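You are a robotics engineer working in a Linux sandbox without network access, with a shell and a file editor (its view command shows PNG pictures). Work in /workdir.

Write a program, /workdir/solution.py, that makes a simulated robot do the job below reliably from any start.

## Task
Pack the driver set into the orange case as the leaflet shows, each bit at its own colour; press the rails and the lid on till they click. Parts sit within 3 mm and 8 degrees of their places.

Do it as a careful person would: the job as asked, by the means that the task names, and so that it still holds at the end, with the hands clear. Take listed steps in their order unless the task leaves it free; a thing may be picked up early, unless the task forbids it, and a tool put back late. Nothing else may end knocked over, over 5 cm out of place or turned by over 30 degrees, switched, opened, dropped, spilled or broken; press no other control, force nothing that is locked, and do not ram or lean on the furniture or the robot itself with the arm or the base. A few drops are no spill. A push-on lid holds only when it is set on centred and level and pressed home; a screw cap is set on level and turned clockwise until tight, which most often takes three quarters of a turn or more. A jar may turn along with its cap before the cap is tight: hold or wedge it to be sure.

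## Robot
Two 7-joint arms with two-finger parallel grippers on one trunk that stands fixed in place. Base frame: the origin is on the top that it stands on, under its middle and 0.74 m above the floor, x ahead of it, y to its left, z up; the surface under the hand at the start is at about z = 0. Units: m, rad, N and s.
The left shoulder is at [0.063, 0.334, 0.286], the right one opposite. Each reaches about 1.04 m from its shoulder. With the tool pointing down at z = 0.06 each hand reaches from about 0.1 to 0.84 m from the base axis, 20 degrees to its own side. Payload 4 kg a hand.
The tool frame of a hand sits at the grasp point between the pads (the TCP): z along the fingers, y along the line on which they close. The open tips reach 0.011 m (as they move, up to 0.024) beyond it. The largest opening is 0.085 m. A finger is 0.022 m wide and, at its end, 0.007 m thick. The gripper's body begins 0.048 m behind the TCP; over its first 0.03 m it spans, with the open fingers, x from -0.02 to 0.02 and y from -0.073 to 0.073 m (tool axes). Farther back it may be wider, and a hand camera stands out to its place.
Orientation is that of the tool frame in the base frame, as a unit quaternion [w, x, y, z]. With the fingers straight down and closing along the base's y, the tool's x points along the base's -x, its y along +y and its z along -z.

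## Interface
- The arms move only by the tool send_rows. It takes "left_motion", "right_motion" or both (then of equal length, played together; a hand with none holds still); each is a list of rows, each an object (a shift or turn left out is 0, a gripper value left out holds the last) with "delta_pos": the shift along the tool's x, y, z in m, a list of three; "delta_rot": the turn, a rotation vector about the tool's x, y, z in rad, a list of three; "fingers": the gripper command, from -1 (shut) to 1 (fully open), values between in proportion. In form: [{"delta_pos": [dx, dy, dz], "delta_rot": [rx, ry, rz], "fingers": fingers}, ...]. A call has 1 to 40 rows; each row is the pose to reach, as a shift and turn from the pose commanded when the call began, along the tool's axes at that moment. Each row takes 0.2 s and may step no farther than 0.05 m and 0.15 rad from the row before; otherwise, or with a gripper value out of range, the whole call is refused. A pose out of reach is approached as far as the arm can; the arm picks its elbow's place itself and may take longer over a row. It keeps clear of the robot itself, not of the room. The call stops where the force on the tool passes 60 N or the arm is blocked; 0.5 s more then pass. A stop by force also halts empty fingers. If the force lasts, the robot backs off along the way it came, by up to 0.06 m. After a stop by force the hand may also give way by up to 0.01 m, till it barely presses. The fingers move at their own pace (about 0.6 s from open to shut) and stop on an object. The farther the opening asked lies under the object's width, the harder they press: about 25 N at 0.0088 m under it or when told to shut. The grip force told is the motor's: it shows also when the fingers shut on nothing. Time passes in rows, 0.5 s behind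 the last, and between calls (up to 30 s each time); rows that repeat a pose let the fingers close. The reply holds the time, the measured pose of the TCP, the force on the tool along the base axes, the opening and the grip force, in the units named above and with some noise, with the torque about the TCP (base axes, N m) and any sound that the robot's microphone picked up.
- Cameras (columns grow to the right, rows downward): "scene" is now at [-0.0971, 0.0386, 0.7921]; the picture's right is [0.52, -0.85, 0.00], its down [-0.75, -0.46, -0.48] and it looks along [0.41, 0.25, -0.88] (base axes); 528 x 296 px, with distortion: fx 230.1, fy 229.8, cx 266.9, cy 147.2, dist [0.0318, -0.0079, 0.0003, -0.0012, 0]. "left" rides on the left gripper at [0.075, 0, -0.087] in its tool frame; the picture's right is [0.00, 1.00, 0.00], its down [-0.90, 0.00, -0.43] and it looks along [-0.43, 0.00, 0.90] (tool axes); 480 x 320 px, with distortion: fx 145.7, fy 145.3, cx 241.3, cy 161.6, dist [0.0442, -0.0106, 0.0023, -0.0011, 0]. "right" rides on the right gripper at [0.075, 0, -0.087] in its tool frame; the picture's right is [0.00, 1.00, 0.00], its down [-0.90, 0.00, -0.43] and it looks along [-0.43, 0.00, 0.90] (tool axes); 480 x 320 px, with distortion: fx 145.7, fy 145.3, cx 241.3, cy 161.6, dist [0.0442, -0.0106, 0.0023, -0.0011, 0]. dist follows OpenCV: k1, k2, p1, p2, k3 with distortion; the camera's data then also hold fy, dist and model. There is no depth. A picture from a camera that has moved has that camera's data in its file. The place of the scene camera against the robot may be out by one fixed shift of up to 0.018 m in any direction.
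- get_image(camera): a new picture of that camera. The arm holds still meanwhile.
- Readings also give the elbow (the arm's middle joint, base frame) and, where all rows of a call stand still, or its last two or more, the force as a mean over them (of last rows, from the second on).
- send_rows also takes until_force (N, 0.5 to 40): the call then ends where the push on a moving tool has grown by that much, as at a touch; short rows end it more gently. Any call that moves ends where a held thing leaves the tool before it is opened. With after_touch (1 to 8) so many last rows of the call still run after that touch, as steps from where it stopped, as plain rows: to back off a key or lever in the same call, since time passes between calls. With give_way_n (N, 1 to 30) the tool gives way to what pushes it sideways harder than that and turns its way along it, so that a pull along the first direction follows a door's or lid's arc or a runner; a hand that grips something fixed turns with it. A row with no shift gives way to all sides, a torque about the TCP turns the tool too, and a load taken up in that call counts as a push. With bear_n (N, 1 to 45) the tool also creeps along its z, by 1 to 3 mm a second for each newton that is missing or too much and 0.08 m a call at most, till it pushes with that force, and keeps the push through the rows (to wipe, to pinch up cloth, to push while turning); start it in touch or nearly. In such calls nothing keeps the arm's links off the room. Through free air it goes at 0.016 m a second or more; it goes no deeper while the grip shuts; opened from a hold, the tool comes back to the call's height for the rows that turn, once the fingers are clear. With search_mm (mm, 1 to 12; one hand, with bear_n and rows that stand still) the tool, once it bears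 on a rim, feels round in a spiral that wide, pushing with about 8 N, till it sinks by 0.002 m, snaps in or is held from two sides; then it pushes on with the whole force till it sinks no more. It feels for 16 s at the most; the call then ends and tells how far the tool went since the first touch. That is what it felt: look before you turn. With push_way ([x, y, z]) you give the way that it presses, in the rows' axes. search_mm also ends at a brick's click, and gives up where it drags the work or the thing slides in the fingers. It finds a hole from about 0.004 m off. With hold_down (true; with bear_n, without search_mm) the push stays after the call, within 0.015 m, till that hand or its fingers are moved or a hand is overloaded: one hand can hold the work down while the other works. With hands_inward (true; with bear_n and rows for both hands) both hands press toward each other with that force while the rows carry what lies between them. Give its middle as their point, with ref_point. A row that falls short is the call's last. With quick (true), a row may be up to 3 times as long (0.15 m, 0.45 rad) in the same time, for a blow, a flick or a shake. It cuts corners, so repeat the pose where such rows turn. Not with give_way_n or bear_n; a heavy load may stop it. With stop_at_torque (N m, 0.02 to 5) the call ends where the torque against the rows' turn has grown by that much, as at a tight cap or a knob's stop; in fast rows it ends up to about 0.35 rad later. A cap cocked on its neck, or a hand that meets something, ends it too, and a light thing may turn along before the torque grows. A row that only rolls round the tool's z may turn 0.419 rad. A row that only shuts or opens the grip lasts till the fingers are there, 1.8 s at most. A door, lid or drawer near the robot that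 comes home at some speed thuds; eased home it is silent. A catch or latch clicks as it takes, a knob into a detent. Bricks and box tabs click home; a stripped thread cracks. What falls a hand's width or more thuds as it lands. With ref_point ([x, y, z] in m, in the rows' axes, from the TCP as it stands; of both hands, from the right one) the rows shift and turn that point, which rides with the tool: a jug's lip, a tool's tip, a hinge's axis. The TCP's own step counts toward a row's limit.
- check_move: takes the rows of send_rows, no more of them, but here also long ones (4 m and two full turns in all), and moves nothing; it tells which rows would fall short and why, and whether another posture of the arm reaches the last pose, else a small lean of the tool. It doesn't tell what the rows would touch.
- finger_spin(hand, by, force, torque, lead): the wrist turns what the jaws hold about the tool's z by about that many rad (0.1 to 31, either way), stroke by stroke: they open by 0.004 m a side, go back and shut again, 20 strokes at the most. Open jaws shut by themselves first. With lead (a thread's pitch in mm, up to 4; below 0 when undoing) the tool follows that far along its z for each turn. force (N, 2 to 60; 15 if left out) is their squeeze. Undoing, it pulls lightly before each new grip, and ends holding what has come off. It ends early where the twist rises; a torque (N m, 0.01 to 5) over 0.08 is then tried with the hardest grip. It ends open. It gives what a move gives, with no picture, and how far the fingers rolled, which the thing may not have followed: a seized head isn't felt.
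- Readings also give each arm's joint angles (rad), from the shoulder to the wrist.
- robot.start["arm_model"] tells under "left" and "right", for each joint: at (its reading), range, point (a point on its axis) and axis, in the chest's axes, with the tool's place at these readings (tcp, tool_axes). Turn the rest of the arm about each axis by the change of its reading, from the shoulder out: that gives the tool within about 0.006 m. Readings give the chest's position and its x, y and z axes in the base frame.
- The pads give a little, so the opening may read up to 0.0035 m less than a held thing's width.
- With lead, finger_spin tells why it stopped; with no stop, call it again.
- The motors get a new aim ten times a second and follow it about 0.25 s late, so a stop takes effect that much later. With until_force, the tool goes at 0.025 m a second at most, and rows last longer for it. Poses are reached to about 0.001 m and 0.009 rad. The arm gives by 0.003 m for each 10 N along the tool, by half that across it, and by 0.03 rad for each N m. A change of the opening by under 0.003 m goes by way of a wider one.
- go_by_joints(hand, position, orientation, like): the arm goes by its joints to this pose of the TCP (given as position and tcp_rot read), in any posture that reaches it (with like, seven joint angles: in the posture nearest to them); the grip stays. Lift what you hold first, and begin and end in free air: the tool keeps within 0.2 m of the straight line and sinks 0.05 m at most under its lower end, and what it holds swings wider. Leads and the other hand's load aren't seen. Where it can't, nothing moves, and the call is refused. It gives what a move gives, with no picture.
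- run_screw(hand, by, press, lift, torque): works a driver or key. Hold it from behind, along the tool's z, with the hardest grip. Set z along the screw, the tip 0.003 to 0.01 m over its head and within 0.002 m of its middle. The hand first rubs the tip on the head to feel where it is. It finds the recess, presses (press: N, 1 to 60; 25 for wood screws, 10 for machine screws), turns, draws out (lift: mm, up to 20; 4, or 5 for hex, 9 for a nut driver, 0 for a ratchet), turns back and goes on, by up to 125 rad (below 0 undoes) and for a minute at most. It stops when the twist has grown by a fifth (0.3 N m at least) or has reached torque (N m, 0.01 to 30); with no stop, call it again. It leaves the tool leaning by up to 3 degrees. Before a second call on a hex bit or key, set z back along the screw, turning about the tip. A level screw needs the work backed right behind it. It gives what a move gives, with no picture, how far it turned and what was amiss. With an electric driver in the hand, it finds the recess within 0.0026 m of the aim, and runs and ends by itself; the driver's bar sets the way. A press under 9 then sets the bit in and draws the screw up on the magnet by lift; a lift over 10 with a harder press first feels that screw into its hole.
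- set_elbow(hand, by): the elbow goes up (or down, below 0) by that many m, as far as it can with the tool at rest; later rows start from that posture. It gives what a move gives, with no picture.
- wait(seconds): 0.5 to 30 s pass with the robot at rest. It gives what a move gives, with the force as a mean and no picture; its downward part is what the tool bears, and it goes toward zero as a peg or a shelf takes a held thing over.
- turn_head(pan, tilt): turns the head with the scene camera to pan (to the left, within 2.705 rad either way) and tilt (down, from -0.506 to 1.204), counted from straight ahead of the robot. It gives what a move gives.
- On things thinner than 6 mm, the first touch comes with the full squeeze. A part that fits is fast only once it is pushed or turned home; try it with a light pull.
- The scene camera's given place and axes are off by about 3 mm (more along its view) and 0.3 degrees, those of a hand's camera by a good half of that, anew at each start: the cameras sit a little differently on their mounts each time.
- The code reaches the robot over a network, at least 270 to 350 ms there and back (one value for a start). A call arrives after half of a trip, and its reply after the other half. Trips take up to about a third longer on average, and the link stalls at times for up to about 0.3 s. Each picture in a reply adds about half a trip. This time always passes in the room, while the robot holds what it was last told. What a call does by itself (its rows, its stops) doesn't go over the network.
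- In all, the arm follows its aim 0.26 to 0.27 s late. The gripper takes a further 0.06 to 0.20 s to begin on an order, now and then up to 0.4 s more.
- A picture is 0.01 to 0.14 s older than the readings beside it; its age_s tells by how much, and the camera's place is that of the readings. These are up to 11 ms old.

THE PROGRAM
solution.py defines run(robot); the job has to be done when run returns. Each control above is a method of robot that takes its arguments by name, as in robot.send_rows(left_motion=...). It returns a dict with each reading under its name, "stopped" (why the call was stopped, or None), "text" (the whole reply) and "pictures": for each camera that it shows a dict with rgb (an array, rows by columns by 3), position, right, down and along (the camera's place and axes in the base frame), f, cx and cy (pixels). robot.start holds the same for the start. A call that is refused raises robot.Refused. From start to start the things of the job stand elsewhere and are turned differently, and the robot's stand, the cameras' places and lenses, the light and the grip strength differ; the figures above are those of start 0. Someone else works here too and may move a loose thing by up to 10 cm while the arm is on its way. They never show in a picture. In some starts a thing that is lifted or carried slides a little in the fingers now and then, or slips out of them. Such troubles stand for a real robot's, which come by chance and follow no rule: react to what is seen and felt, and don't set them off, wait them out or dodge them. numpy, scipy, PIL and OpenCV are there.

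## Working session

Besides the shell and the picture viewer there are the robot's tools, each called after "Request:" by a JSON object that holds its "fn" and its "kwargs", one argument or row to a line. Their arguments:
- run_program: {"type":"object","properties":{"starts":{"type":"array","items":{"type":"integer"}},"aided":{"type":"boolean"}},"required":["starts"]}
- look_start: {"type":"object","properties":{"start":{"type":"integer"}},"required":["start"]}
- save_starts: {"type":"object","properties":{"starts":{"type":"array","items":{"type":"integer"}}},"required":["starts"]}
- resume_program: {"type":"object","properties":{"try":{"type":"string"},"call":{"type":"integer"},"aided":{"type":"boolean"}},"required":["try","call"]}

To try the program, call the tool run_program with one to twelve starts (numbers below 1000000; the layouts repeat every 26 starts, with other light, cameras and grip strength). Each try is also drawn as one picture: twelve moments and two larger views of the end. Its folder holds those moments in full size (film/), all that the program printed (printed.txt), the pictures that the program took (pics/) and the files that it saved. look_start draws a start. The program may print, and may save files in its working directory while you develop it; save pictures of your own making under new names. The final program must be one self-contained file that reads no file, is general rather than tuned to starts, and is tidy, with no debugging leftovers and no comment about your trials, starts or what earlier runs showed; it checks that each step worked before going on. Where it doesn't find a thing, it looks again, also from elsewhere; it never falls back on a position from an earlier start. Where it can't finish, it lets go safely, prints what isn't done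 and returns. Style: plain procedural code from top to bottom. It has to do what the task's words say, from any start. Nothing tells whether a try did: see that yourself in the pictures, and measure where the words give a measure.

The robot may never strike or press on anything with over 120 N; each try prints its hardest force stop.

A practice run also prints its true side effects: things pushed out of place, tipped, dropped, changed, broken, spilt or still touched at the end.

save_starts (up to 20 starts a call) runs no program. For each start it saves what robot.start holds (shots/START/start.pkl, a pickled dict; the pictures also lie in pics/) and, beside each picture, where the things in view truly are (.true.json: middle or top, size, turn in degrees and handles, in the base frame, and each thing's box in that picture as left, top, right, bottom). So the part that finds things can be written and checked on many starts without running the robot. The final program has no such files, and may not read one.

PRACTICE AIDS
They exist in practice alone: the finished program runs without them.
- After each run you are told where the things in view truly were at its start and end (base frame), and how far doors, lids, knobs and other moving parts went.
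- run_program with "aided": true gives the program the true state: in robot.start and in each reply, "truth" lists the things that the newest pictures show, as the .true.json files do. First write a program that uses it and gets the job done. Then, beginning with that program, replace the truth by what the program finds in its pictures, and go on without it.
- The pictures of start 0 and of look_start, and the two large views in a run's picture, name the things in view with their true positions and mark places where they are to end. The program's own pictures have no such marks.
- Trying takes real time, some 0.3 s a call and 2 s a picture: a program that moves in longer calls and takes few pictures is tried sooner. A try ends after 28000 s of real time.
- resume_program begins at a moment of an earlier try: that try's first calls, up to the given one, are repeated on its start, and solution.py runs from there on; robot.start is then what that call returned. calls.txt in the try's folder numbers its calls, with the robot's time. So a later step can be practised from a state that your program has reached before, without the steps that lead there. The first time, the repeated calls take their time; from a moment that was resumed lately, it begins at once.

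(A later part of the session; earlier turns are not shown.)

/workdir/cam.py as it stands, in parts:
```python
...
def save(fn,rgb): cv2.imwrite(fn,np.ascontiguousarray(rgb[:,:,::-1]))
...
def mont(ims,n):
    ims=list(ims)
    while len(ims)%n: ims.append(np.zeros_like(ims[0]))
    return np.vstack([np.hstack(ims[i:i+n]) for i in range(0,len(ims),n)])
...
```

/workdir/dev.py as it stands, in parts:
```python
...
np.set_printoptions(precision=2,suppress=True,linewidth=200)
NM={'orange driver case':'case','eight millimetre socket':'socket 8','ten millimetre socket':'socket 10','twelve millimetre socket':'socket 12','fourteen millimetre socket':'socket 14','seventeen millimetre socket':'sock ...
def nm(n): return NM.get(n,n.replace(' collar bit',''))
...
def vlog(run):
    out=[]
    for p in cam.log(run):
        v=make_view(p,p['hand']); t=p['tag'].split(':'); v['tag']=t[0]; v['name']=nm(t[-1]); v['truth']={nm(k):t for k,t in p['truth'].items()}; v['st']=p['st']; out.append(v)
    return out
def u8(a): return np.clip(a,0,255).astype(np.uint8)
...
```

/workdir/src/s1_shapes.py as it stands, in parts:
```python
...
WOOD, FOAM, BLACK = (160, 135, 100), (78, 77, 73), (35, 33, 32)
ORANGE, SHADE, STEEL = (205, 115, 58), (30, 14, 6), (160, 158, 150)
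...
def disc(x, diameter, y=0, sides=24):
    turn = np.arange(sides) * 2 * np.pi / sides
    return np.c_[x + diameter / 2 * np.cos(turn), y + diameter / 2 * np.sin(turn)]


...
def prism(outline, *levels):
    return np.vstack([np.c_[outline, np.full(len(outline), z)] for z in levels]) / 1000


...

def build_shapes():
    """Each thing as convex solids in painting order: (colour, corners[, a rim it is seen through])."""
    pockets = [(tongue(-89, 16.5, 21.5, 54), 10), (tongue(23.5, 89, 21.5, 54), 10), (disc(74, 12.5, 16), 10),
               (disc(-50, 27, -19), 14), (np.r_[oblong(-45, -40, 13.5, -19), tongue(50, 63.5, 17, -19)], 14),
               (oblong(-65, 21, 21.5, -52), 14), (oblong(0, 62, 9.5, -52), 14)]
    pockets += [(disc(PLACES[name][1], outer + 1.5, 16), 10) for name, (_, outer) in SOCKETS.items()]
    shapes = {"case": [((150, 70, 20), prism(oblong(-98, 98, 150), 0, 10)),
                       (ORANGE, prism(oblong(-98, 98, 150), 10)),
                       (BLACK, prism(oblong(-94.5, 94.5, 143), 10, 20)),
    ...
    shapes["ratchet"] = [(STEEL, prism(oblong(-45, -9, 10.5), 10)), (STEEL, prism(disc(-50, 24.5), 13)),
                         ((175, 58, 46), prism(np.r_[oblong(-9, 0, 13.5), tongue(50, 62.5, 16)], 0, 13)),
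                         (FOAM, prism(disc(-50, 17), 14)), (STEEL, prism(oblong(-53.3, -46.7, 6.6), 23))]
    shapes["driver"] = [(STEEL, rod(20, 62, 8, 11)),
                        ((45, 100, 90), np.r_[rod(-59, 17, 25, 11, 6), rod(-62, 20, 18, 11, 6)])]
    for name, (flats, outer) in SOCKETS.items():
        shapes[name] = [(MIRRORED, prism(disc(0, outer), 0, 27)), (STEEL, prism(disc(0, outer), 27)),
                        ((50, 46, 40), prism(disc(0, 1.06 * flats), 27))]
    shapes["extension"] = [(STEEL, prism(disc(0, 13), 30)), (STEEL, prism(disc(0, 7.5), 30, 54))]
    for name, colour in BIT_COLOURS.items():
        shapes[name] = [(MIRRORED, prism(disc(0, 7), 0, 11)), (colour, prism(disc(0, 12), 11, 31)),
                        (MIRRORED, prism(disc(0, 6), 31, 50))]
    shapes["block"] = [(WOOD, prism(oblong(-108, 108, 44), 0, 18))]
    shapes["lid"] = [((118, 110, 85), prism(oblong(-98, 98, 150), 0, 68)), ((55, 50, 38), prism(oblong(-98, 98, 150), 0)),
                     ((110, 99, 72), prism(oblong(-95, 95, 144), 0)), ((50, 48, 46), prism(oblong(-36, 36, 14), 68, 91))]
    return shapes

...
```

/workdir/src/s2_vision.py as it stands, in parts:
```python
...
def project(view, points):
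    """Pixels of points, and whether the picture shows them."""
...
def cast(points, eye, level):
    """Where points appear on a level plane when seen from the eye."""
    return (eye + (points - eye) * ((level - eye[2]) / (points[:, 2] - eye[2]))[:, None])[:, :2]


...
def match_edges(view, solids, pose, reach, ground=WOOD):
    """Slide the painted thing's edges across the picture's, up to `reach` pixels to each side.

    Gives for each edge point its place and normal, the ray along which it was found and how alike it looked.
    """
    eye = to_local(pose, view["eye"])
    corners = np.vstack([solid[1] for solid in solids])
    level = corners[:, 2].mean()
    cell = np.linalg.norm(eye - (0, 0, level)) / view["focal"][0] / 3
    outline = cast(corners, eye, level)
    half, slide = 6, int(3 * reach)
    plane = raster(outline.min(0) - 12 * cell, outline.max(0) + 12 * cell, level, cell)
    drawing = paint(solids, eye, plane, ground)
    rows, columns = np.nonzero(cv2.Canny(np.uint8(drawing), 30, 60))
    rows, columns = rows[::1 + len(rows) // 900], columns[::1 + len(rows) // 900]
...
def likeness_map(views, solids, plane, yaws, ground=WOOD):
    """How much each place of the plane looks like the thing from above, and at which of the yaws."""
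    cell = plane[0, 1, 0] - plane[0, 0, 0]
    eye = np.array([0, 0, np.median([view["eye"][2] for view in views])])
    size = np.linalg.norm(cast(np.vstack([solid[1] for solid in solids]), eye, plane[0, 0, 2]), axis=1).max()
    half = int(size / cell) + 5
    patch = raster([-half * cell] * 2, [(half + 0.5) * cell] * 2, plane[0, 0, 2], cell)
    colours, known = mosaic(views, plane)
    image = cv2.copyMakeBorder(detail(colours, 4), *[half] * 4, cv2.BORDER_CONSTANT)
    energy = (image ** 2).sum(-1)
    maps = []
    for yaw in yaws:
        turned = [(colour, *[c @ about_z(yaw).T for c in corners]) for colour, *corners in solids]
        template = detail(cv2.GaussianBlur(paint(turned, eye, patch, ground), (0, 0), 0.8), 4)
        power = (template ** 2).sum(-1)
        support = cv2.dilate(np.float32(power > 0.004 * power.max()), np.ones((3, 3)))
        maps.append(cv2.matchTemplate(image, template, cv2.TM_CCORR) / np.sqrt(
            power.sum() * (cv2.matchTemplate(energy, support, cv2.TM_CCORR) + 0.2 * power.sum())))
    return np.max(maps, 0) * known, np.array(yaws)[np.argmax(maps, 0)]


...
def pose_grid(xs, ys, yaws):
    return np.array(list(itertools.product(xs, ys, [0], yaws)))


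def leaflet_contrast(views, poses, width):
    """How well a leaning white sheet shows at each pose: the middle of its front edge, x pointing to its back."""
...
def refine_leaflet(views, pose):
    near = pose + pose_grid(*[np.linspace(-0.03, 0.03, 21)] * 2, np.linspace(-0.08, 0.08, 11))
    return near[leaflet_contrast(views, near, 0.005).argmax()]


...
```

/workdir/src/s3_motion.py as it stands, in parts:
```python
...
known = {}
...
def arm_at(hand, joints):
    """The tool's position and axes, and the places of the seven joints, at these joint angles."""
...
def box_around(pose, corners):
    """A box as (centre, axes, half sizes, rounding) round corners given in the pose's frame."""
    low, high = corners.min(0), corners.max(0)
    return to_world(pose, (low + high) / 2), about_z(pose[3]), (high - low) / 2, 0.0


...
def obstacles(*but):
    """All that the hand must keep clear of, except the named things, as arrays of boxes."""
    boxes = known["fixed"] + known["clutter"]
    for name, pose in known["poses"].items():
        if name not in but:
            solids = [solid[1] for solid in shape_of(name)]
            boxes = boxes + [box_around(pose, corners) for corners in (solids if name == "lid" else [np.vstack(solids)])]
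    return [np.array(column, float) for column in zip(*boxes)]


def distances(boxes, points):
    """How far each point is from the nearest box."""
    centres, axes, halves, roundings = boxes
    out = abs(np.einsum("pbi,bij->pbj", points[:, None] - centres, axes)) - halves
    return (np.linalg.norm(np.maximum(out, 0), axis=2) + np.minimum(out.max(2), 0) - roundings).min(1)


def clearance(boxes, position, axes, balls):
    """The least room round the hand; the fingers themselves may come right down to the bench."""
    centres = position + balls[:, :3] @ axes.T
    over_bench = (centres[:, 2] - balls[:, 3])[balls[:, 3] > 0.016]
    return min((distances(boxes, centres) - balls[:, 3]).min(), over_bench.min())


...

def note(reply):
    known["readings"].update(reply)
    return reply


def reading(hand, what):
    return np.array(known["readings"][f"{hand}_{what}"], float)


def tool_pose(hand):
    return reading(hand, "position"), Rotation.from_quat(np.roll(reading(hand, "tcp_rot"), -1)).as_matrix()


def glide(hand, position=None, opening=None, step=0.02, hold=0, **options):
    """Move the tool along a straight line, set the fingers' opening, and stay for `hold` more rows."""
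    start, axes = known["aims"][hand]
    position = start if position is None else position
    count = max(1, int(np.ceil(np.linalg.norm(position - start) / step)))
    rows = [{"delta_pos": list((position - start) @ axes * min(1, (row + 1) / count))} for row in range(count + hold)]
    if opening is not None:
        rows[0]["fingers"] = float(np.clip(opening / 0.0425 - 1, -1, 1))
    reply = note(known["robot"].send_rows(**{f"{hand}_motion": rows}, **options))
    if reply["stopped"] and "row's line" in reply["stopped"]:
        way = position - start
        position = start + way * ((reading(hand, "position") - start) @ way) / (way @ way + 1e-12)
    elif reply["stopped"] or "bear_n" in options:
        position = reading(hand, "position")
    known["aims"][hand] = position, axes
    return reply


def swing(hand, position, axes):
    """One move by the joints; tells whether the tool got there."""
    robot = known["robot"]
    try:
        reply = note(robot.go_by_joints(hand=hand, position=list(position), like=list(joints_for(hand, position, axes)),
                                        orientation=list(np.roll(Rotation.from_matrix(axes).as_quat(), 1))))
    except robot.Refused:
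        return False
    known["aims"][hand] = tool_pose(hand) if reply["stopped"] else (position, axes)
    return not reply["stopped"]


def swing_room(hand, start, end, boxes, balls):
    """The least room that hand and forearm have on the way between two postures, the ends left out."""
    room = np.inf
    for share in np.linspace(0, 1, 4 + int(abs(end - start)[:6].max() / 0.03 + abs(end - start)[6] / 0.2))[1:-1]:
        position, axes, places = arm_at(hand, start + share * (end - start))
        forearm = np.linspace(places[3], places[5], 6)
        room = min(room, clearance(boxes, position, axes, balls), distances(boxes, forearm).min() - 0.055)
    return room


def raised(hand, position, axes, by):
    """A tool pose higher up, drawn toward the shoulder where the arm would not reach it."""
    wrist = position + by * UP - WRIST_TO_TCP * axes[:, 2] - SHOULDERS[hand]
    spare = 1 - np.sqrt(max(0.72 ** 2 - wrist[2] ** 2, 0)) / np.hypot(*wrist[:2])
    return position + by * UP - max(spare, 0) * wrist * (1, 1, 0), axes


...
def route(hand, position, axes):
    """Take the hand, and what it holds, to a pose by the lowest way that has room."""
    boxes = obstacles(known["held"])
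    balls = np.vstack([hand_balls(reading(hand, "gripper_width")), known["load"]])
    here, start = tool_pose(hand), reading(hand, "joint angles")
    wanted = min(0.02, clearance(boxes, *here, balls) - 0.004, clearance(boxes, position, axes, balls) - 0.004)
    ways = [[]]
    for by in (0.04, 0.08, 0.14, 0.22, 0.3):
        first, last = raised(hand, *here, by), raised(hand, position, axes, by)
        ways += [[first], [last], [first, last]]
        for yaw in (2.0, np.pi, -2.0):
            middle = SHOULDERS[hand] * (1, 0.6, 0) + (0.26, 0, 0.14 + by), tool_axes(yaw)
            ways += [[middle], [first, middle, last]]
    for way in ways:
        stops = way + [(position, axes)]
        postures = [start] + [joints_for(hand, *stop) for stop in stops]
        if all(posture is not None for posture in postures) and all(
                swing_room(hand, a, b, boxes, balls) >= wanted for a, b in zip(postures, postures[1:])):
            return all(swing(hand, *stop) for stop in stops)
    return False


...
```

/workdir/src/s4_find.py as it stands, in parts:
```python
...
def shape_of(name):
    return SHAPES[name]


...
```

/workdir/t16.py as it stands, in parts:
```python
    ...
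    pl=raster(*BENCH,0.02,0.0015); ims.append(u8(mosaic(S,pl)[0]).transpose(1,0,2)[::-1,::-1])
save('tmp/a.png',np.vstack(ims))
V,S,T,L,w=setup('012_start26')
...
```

```bash
cd /workdir && export OMP_NUM_THREADS=1 && cat > t17.py <<'E'
from dev import *
V=vlog('009_start17'); ims=[]
for n in ('socket 12','orange'):
    c=[]
    for v in V:
        t=v['truth'].get(n)
        if t and t['tilt']>45 and v['camera']!='scene':
            px,sh=project(v,np.array(t['centre'])); d=np.linalg.norm(v['eye']-t['centre'])
            if sh and px[1]<165 and 25<px[0]<455 and px[1]>25: c.append((d,v,px,t))
    c.sort(key=lambda x:x[0])
    for d,v,px,t in c[:14]:
        im=cv2.resize(cv2.getRectSubPix(u8(v['rgb']),(50,50),tuple(map(float,px))),(200,200),interpolation=cv2.INTER_CUBIC)
        o=v['eye']-t['centre']; cv2.putText(im,'%d az%d el%d'%(d*1000,np.degrees(np.arctan2(o[1],o[0])),np.degrees(np.arcsin(o[2]/d))),(2,14),0,0.45,(255,255,255)); ims.append(im)
    print(t)
save('tmp/a.png',mont(ims,7))
E
python t17.py
```

```text
{'name': 'twelve millimetre socket', 'centre': [0.276, -0.291, 0.009], 'size': [0.017, 0.017, 0.027], 'yaw': 56.0, 'tilt': 90, 'foot_top_z': [-0.002, 0.019]}
{'name': 'orange collar bit', 'centre': [0.4, -0.079, 0.006], 'size': [0.012, 0.012, 0.05], 'yaw': 52.0, 'tilt': 90, 'foot_top_z': [-0.001, 0.013]}
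```

View /workdir/tmp/a.png

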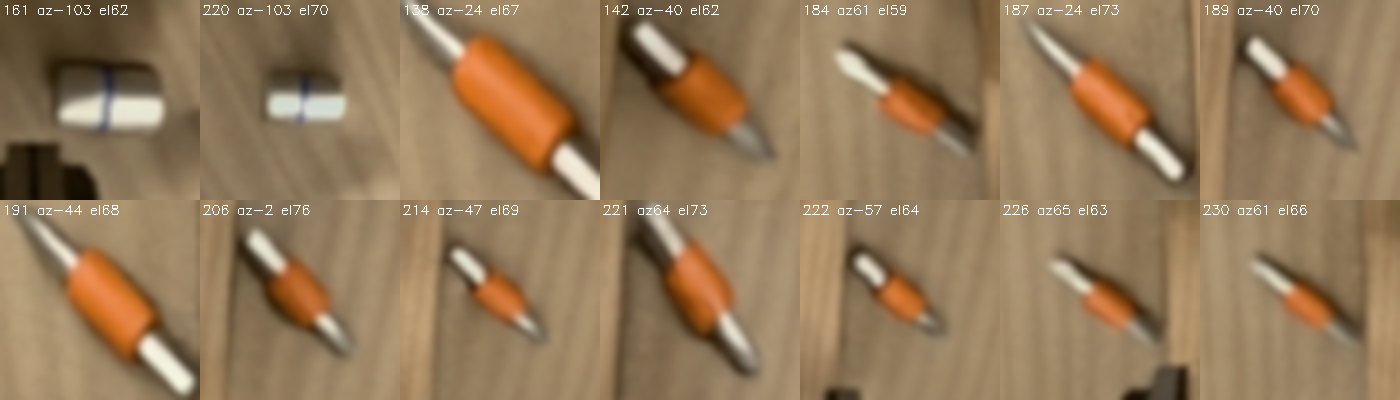

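```bash
cd /workdir && ls runs/012_start26 && ls runs/012_start26/film | head -20 && ls runs/012_start26/pics | head -4 && grep -h "heard" runs/009_start15/printed.txt runs/009_start6/printed.txt | sort | uniq -c; grep -h -B2 -A2 "pop" runs/009_*/printed.txt | cut -c1-200 | head -20
```

```text
calls.txt
film
film.png
out.pkl
pics
printed.txt
solution.py
00_0s.png
01_21s.png
02_32s.png
03_47s.png
04_65s.png
05_90s.png
06_103s.png
07_130s.png
08_166s.png
09_199s.png
10_236s.png
11_270s.png
000_left.json
000_left.png
000_right.json
000_right.png
      1     > heard: pop
      5     > heard: snap
   bear 20 depth 11.0 67.3 [0.3792, 0.1236, 0.0445] [-4.5, 1.6, 22.0] 0.0199 25.0
   bear 30 depth 11.5 69.6 [0.3792, 0.1234, 0.044] [-5.0, 4.8, 30.5] 0.0199 24.7
    > heard: pop
   open 72.2 [0.3793, 0.1236, 0.0449] [-0.2, 0.1, -0.6] 0.028 0.1
   RESULT -0.5 0.0 [0.011, 0.033] 0.0 0 case [0.33, 0.184, 0.01] -95.0
--
   bear 20 depth 10.2 82.0 [0.4183, 0.1817, 0.0453] [-6.3, -9.4, 18.9] 0.0197 27.0
   bear 30 depth 11.6 84.2 [0.4184, 0.1823, 0.0439] [-7.9, -12.7, 29.4] 0.0197 26.3
    > heard: pop
   open 86.4 [0.4183, 0.1827, 0.0451] [-0.2, 0.9, 0.3] 0.0277 0.0
   RESULT 0.2 -0.4 [0.011, 0.033] 0.0 0 case [0.365, 0.145, 0.01] -89.0
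--
    > stopped in row 12 (right hand): the force on the tool changed by as much as was asked; the commanded pose now lies on the row's line, as far along as the tool got
   touch depth 10.0 350.4 [0.3293, 0.1977, 0.048] [-0.6, 0.3, 0.1] 0.0233 43.7
    > heard: pop
   open 351.9 [0.3293, 0.1977, 0.0479] [0.6, 0.0, -0.4] 0.0311 0.1
   RESULT -0.4 -0.5 [0.01, 0.037] 148.0 0 case [0.308, 0.236, 0.01] -82.0
--
   touch depth 1.3 462.9 [0.4054, 0.1143, 0.0687] [-0.6, -0.2, 0.0] 0.012 24.7
    > the left tool went since the first touch: [0.0, 0.0012, 0.0002]
```

```bash
cd /workdir && python - <<'E'
import re
def sub(f,a,b):
    s=open(f).read(); assert s.count(a)==1,(f,a,s.count(a)); open(f,'w').write(s.replace(a,b))
f='src/s1_shapes.py'
sub(f,'''shapes["extension"] = [(STEEL, prism(disc(0, 13), 30)), (STEEL, prism(disc(0, 7.5), 30, 54))]''',
'''shapes["extension"] = [(WOOD, prism(disc(0, 13), 0, 30)), (STEEL, prism(disc(0, 13), 30)),
                           (STEEL, prism(disc(0, 7.5), 30, 54))]''')
sub(f,'''def build_shapes():''','''def corners_of(solids):
    return np.vstack([solid[1] for solid in solids])


def build_shapes():''')
f='src/s2_vision.py'
sub(f,'corners = np.vstack([solid[1] for solid in solids])','corners = corners_of(solids)')
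sub(f,'cast(np.vstack([solid[1] for solid in solids]), eye','cast(corners_of(solids), eye')
sub(f,'''    near = pose + pose_grid(*[np.linspace(-0.03, 0.03, 21)] * 2, np.linspace(-0.08, 0.08, 11))
    return near[leaflet_contrast(views, near, 0.005).argmax()]
''','''    for width in (0.012, 0.004):
        near = pose + width * pose_grid(*[np.linspace(-5, 5, 15)] * 2, np.linspace(-10, 10, 9))
        pose = near[leaflet_contrast(views, near, width).argmax()]
    return pose
''')
f='src/s3_motion.py'
sub(f,'''            solids = [solid[1] for solid in shape_of(name)]
            boxes = boxes + [box_around(pose, corners) for corners in (solids if name == "lid" else [np.vstack(solids)])]
''','''            pieces = [[solid] for solid in shape_of(name)] if name in ("lid", "extension") else [shape_of(name)]
            boxes = boxes + [box_around(pose, corners_of(piece)) for piece in pieces]
''')
s=open(f).read()
a=s.index('def glide('); b=s.index('def swing(')
s=s[:a]+'''def glide(hand, position=None, axes=None, opening=None, step=0.02, hold=0, **options):
    """Move the tool along a straight line, set the fingers' opening, and stay for `hold` more rows."""
    start, frame = known["aims"][hand]
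    position, axes = start if position is None else position, frame if axes is None else axes
    way, turn = position - start, Rotation.from_matrix(frame.T @ axes).as_rotvec()
    count = min(40, 1 + int(max(np.linalg.norm(way) / step, np.linalg.norm(turn) / 0.1)))
    shares = np.minimum(np.arange(1, count + hold + 1) / count, 1)
    rows = [{"delta_pos": list(way @ frame * share), "delta_rot": list(turn * share)} for share in shares]
    if opening is not None:
        rows[0]["fingers"] = float(np.clip(opening / 0.0425 - 1, -1, 1))
    stopped = note(known["robot"].send_rows(**{f"{hand}_motion": rows}, **options))["stopped"]
    if stopped and "row's line" not in stopped:
        position, axes = tool_pose(hand)
    elif stopped:
        position = start + way * ((reading(hand, "position") - start) @ way) / (way @ way + 1e-12)
    elif "bear_n" in options:
        position = reading(hand, "position")
    known["aims"][hand] = position, axes
    return not stopped


'''+s[b:]
a=s.index('def swing_room('); b=s.index('def raised(')
s=s[:a]+'''def swing_is_clear(hand, start, end, boxes, balls, ends):
    """Whether hand and forearm keep their distance between two postures; near the ends of the way less will do."""
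    for share in np.linspace(0, 1, 4 + int(abs(end - start)[:6].max() / 0.03 + abs(end - start)[6] / 0.15))[1:]:
        position, axes, places = arm_at(hand, start + share * (end - start))
        wanted = min(0.02, *[room - 0.004 + 0.1 * np.linalg.norm(position - point) for point, room in ends])
        forearm = distances(boxes, np.linspace(places[3], places[5], 6)).min() - 0.055
        if min(forearm, clearance(boxes, position, axes, balls)) < wanted:
            return False
    return True


'''+s[b:]
open(f,'w').write(s)
sub(f,'''    wanted = min(0.02, clearance(boxes, *here, balls) - 0.004, clearance(boxes, position, axes, balls) - 0.004)
''','''    ends = [(end[0], clearance(boxes, *end, balls)) for end in (here, (position, axes))]
''')
sub(f,'swing_room(hand, a, b, boxes, balls) >= wanted for','swing_is_clear(hand, a, b, boxes, balls, ends) for')
sub(f,'''def note(reply):
    known["readings"].update(reply)
''','''def note(reply):
    """Keep the readings, and count the catches that have clicked home and not sprung open again."""
    known["readings"].update(reply)
    for line in reply["text"].splitlines():
        if line.startswith("heard"):
            known["clicks"] += line.count("snap") - line.count("pop")
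''')
E
grep -h -A3 "bear\|went since" runs/012_start28/printed.txt | head -5; grep -E "^# 11[2-9]|^# 12[0-9]" runs/012_start28/printed.txt | cut -c1-260; sed -n 112,122p runs/012_start28/calls.txt | cut -c1-300
```

```text
# 112 glide l 275.4 [0.3862, 0.1963, 0.1186] [0.3, -0.6, -2.1] 0.0159 stopped in row 7 (left hand): touch; the commanded pose now li
# 113 glide l 277.6 [0.3864, 0.1964, 0.1183] [-1.8, 1.6, 6.0] 0.0159 
# 114 snap pic 52
# 115 glide l 280.3 [0.3865, 0.1964, 0.1183] [-3.0, 1.5, 11.2] 0.0159 
# 116 snap pic 53
# 117 glide l 283.1 [0.3858, 0.1964, 0.1172] [-7.3, 4.4, 24.6] 0.0159 heard: snap
# 118 snap pic 54
# 119 glide l 285.5 [0.3856, 0.1965, 0.1172] [-0.4, 0.2, 0.9] 0.0408 
# 120 glide l 286.9 [0.3867, 0.1956, 0.1584] [-0.5, -0.5, 0.4] 0.0408 
# 121 look_at>travel>route>swing l 288.4 [0.3859, 0.1374, 0.1923] [-1.0, -0.8, -0.2] 0.0406 
# 122 look_at>snap pic 55
112 275.4 s send_rows
113 277.6 s send_rows
114 278.0 s get_image
115 280.3 s send_rows
116 280.7 s get_image
117 283.1 s send_rows
118 283.4 s get_image
119 285.5 s send_rows
120 286.9 s send_rows
121 288.4 s go_by_joints
122 288.7 s get_image
```

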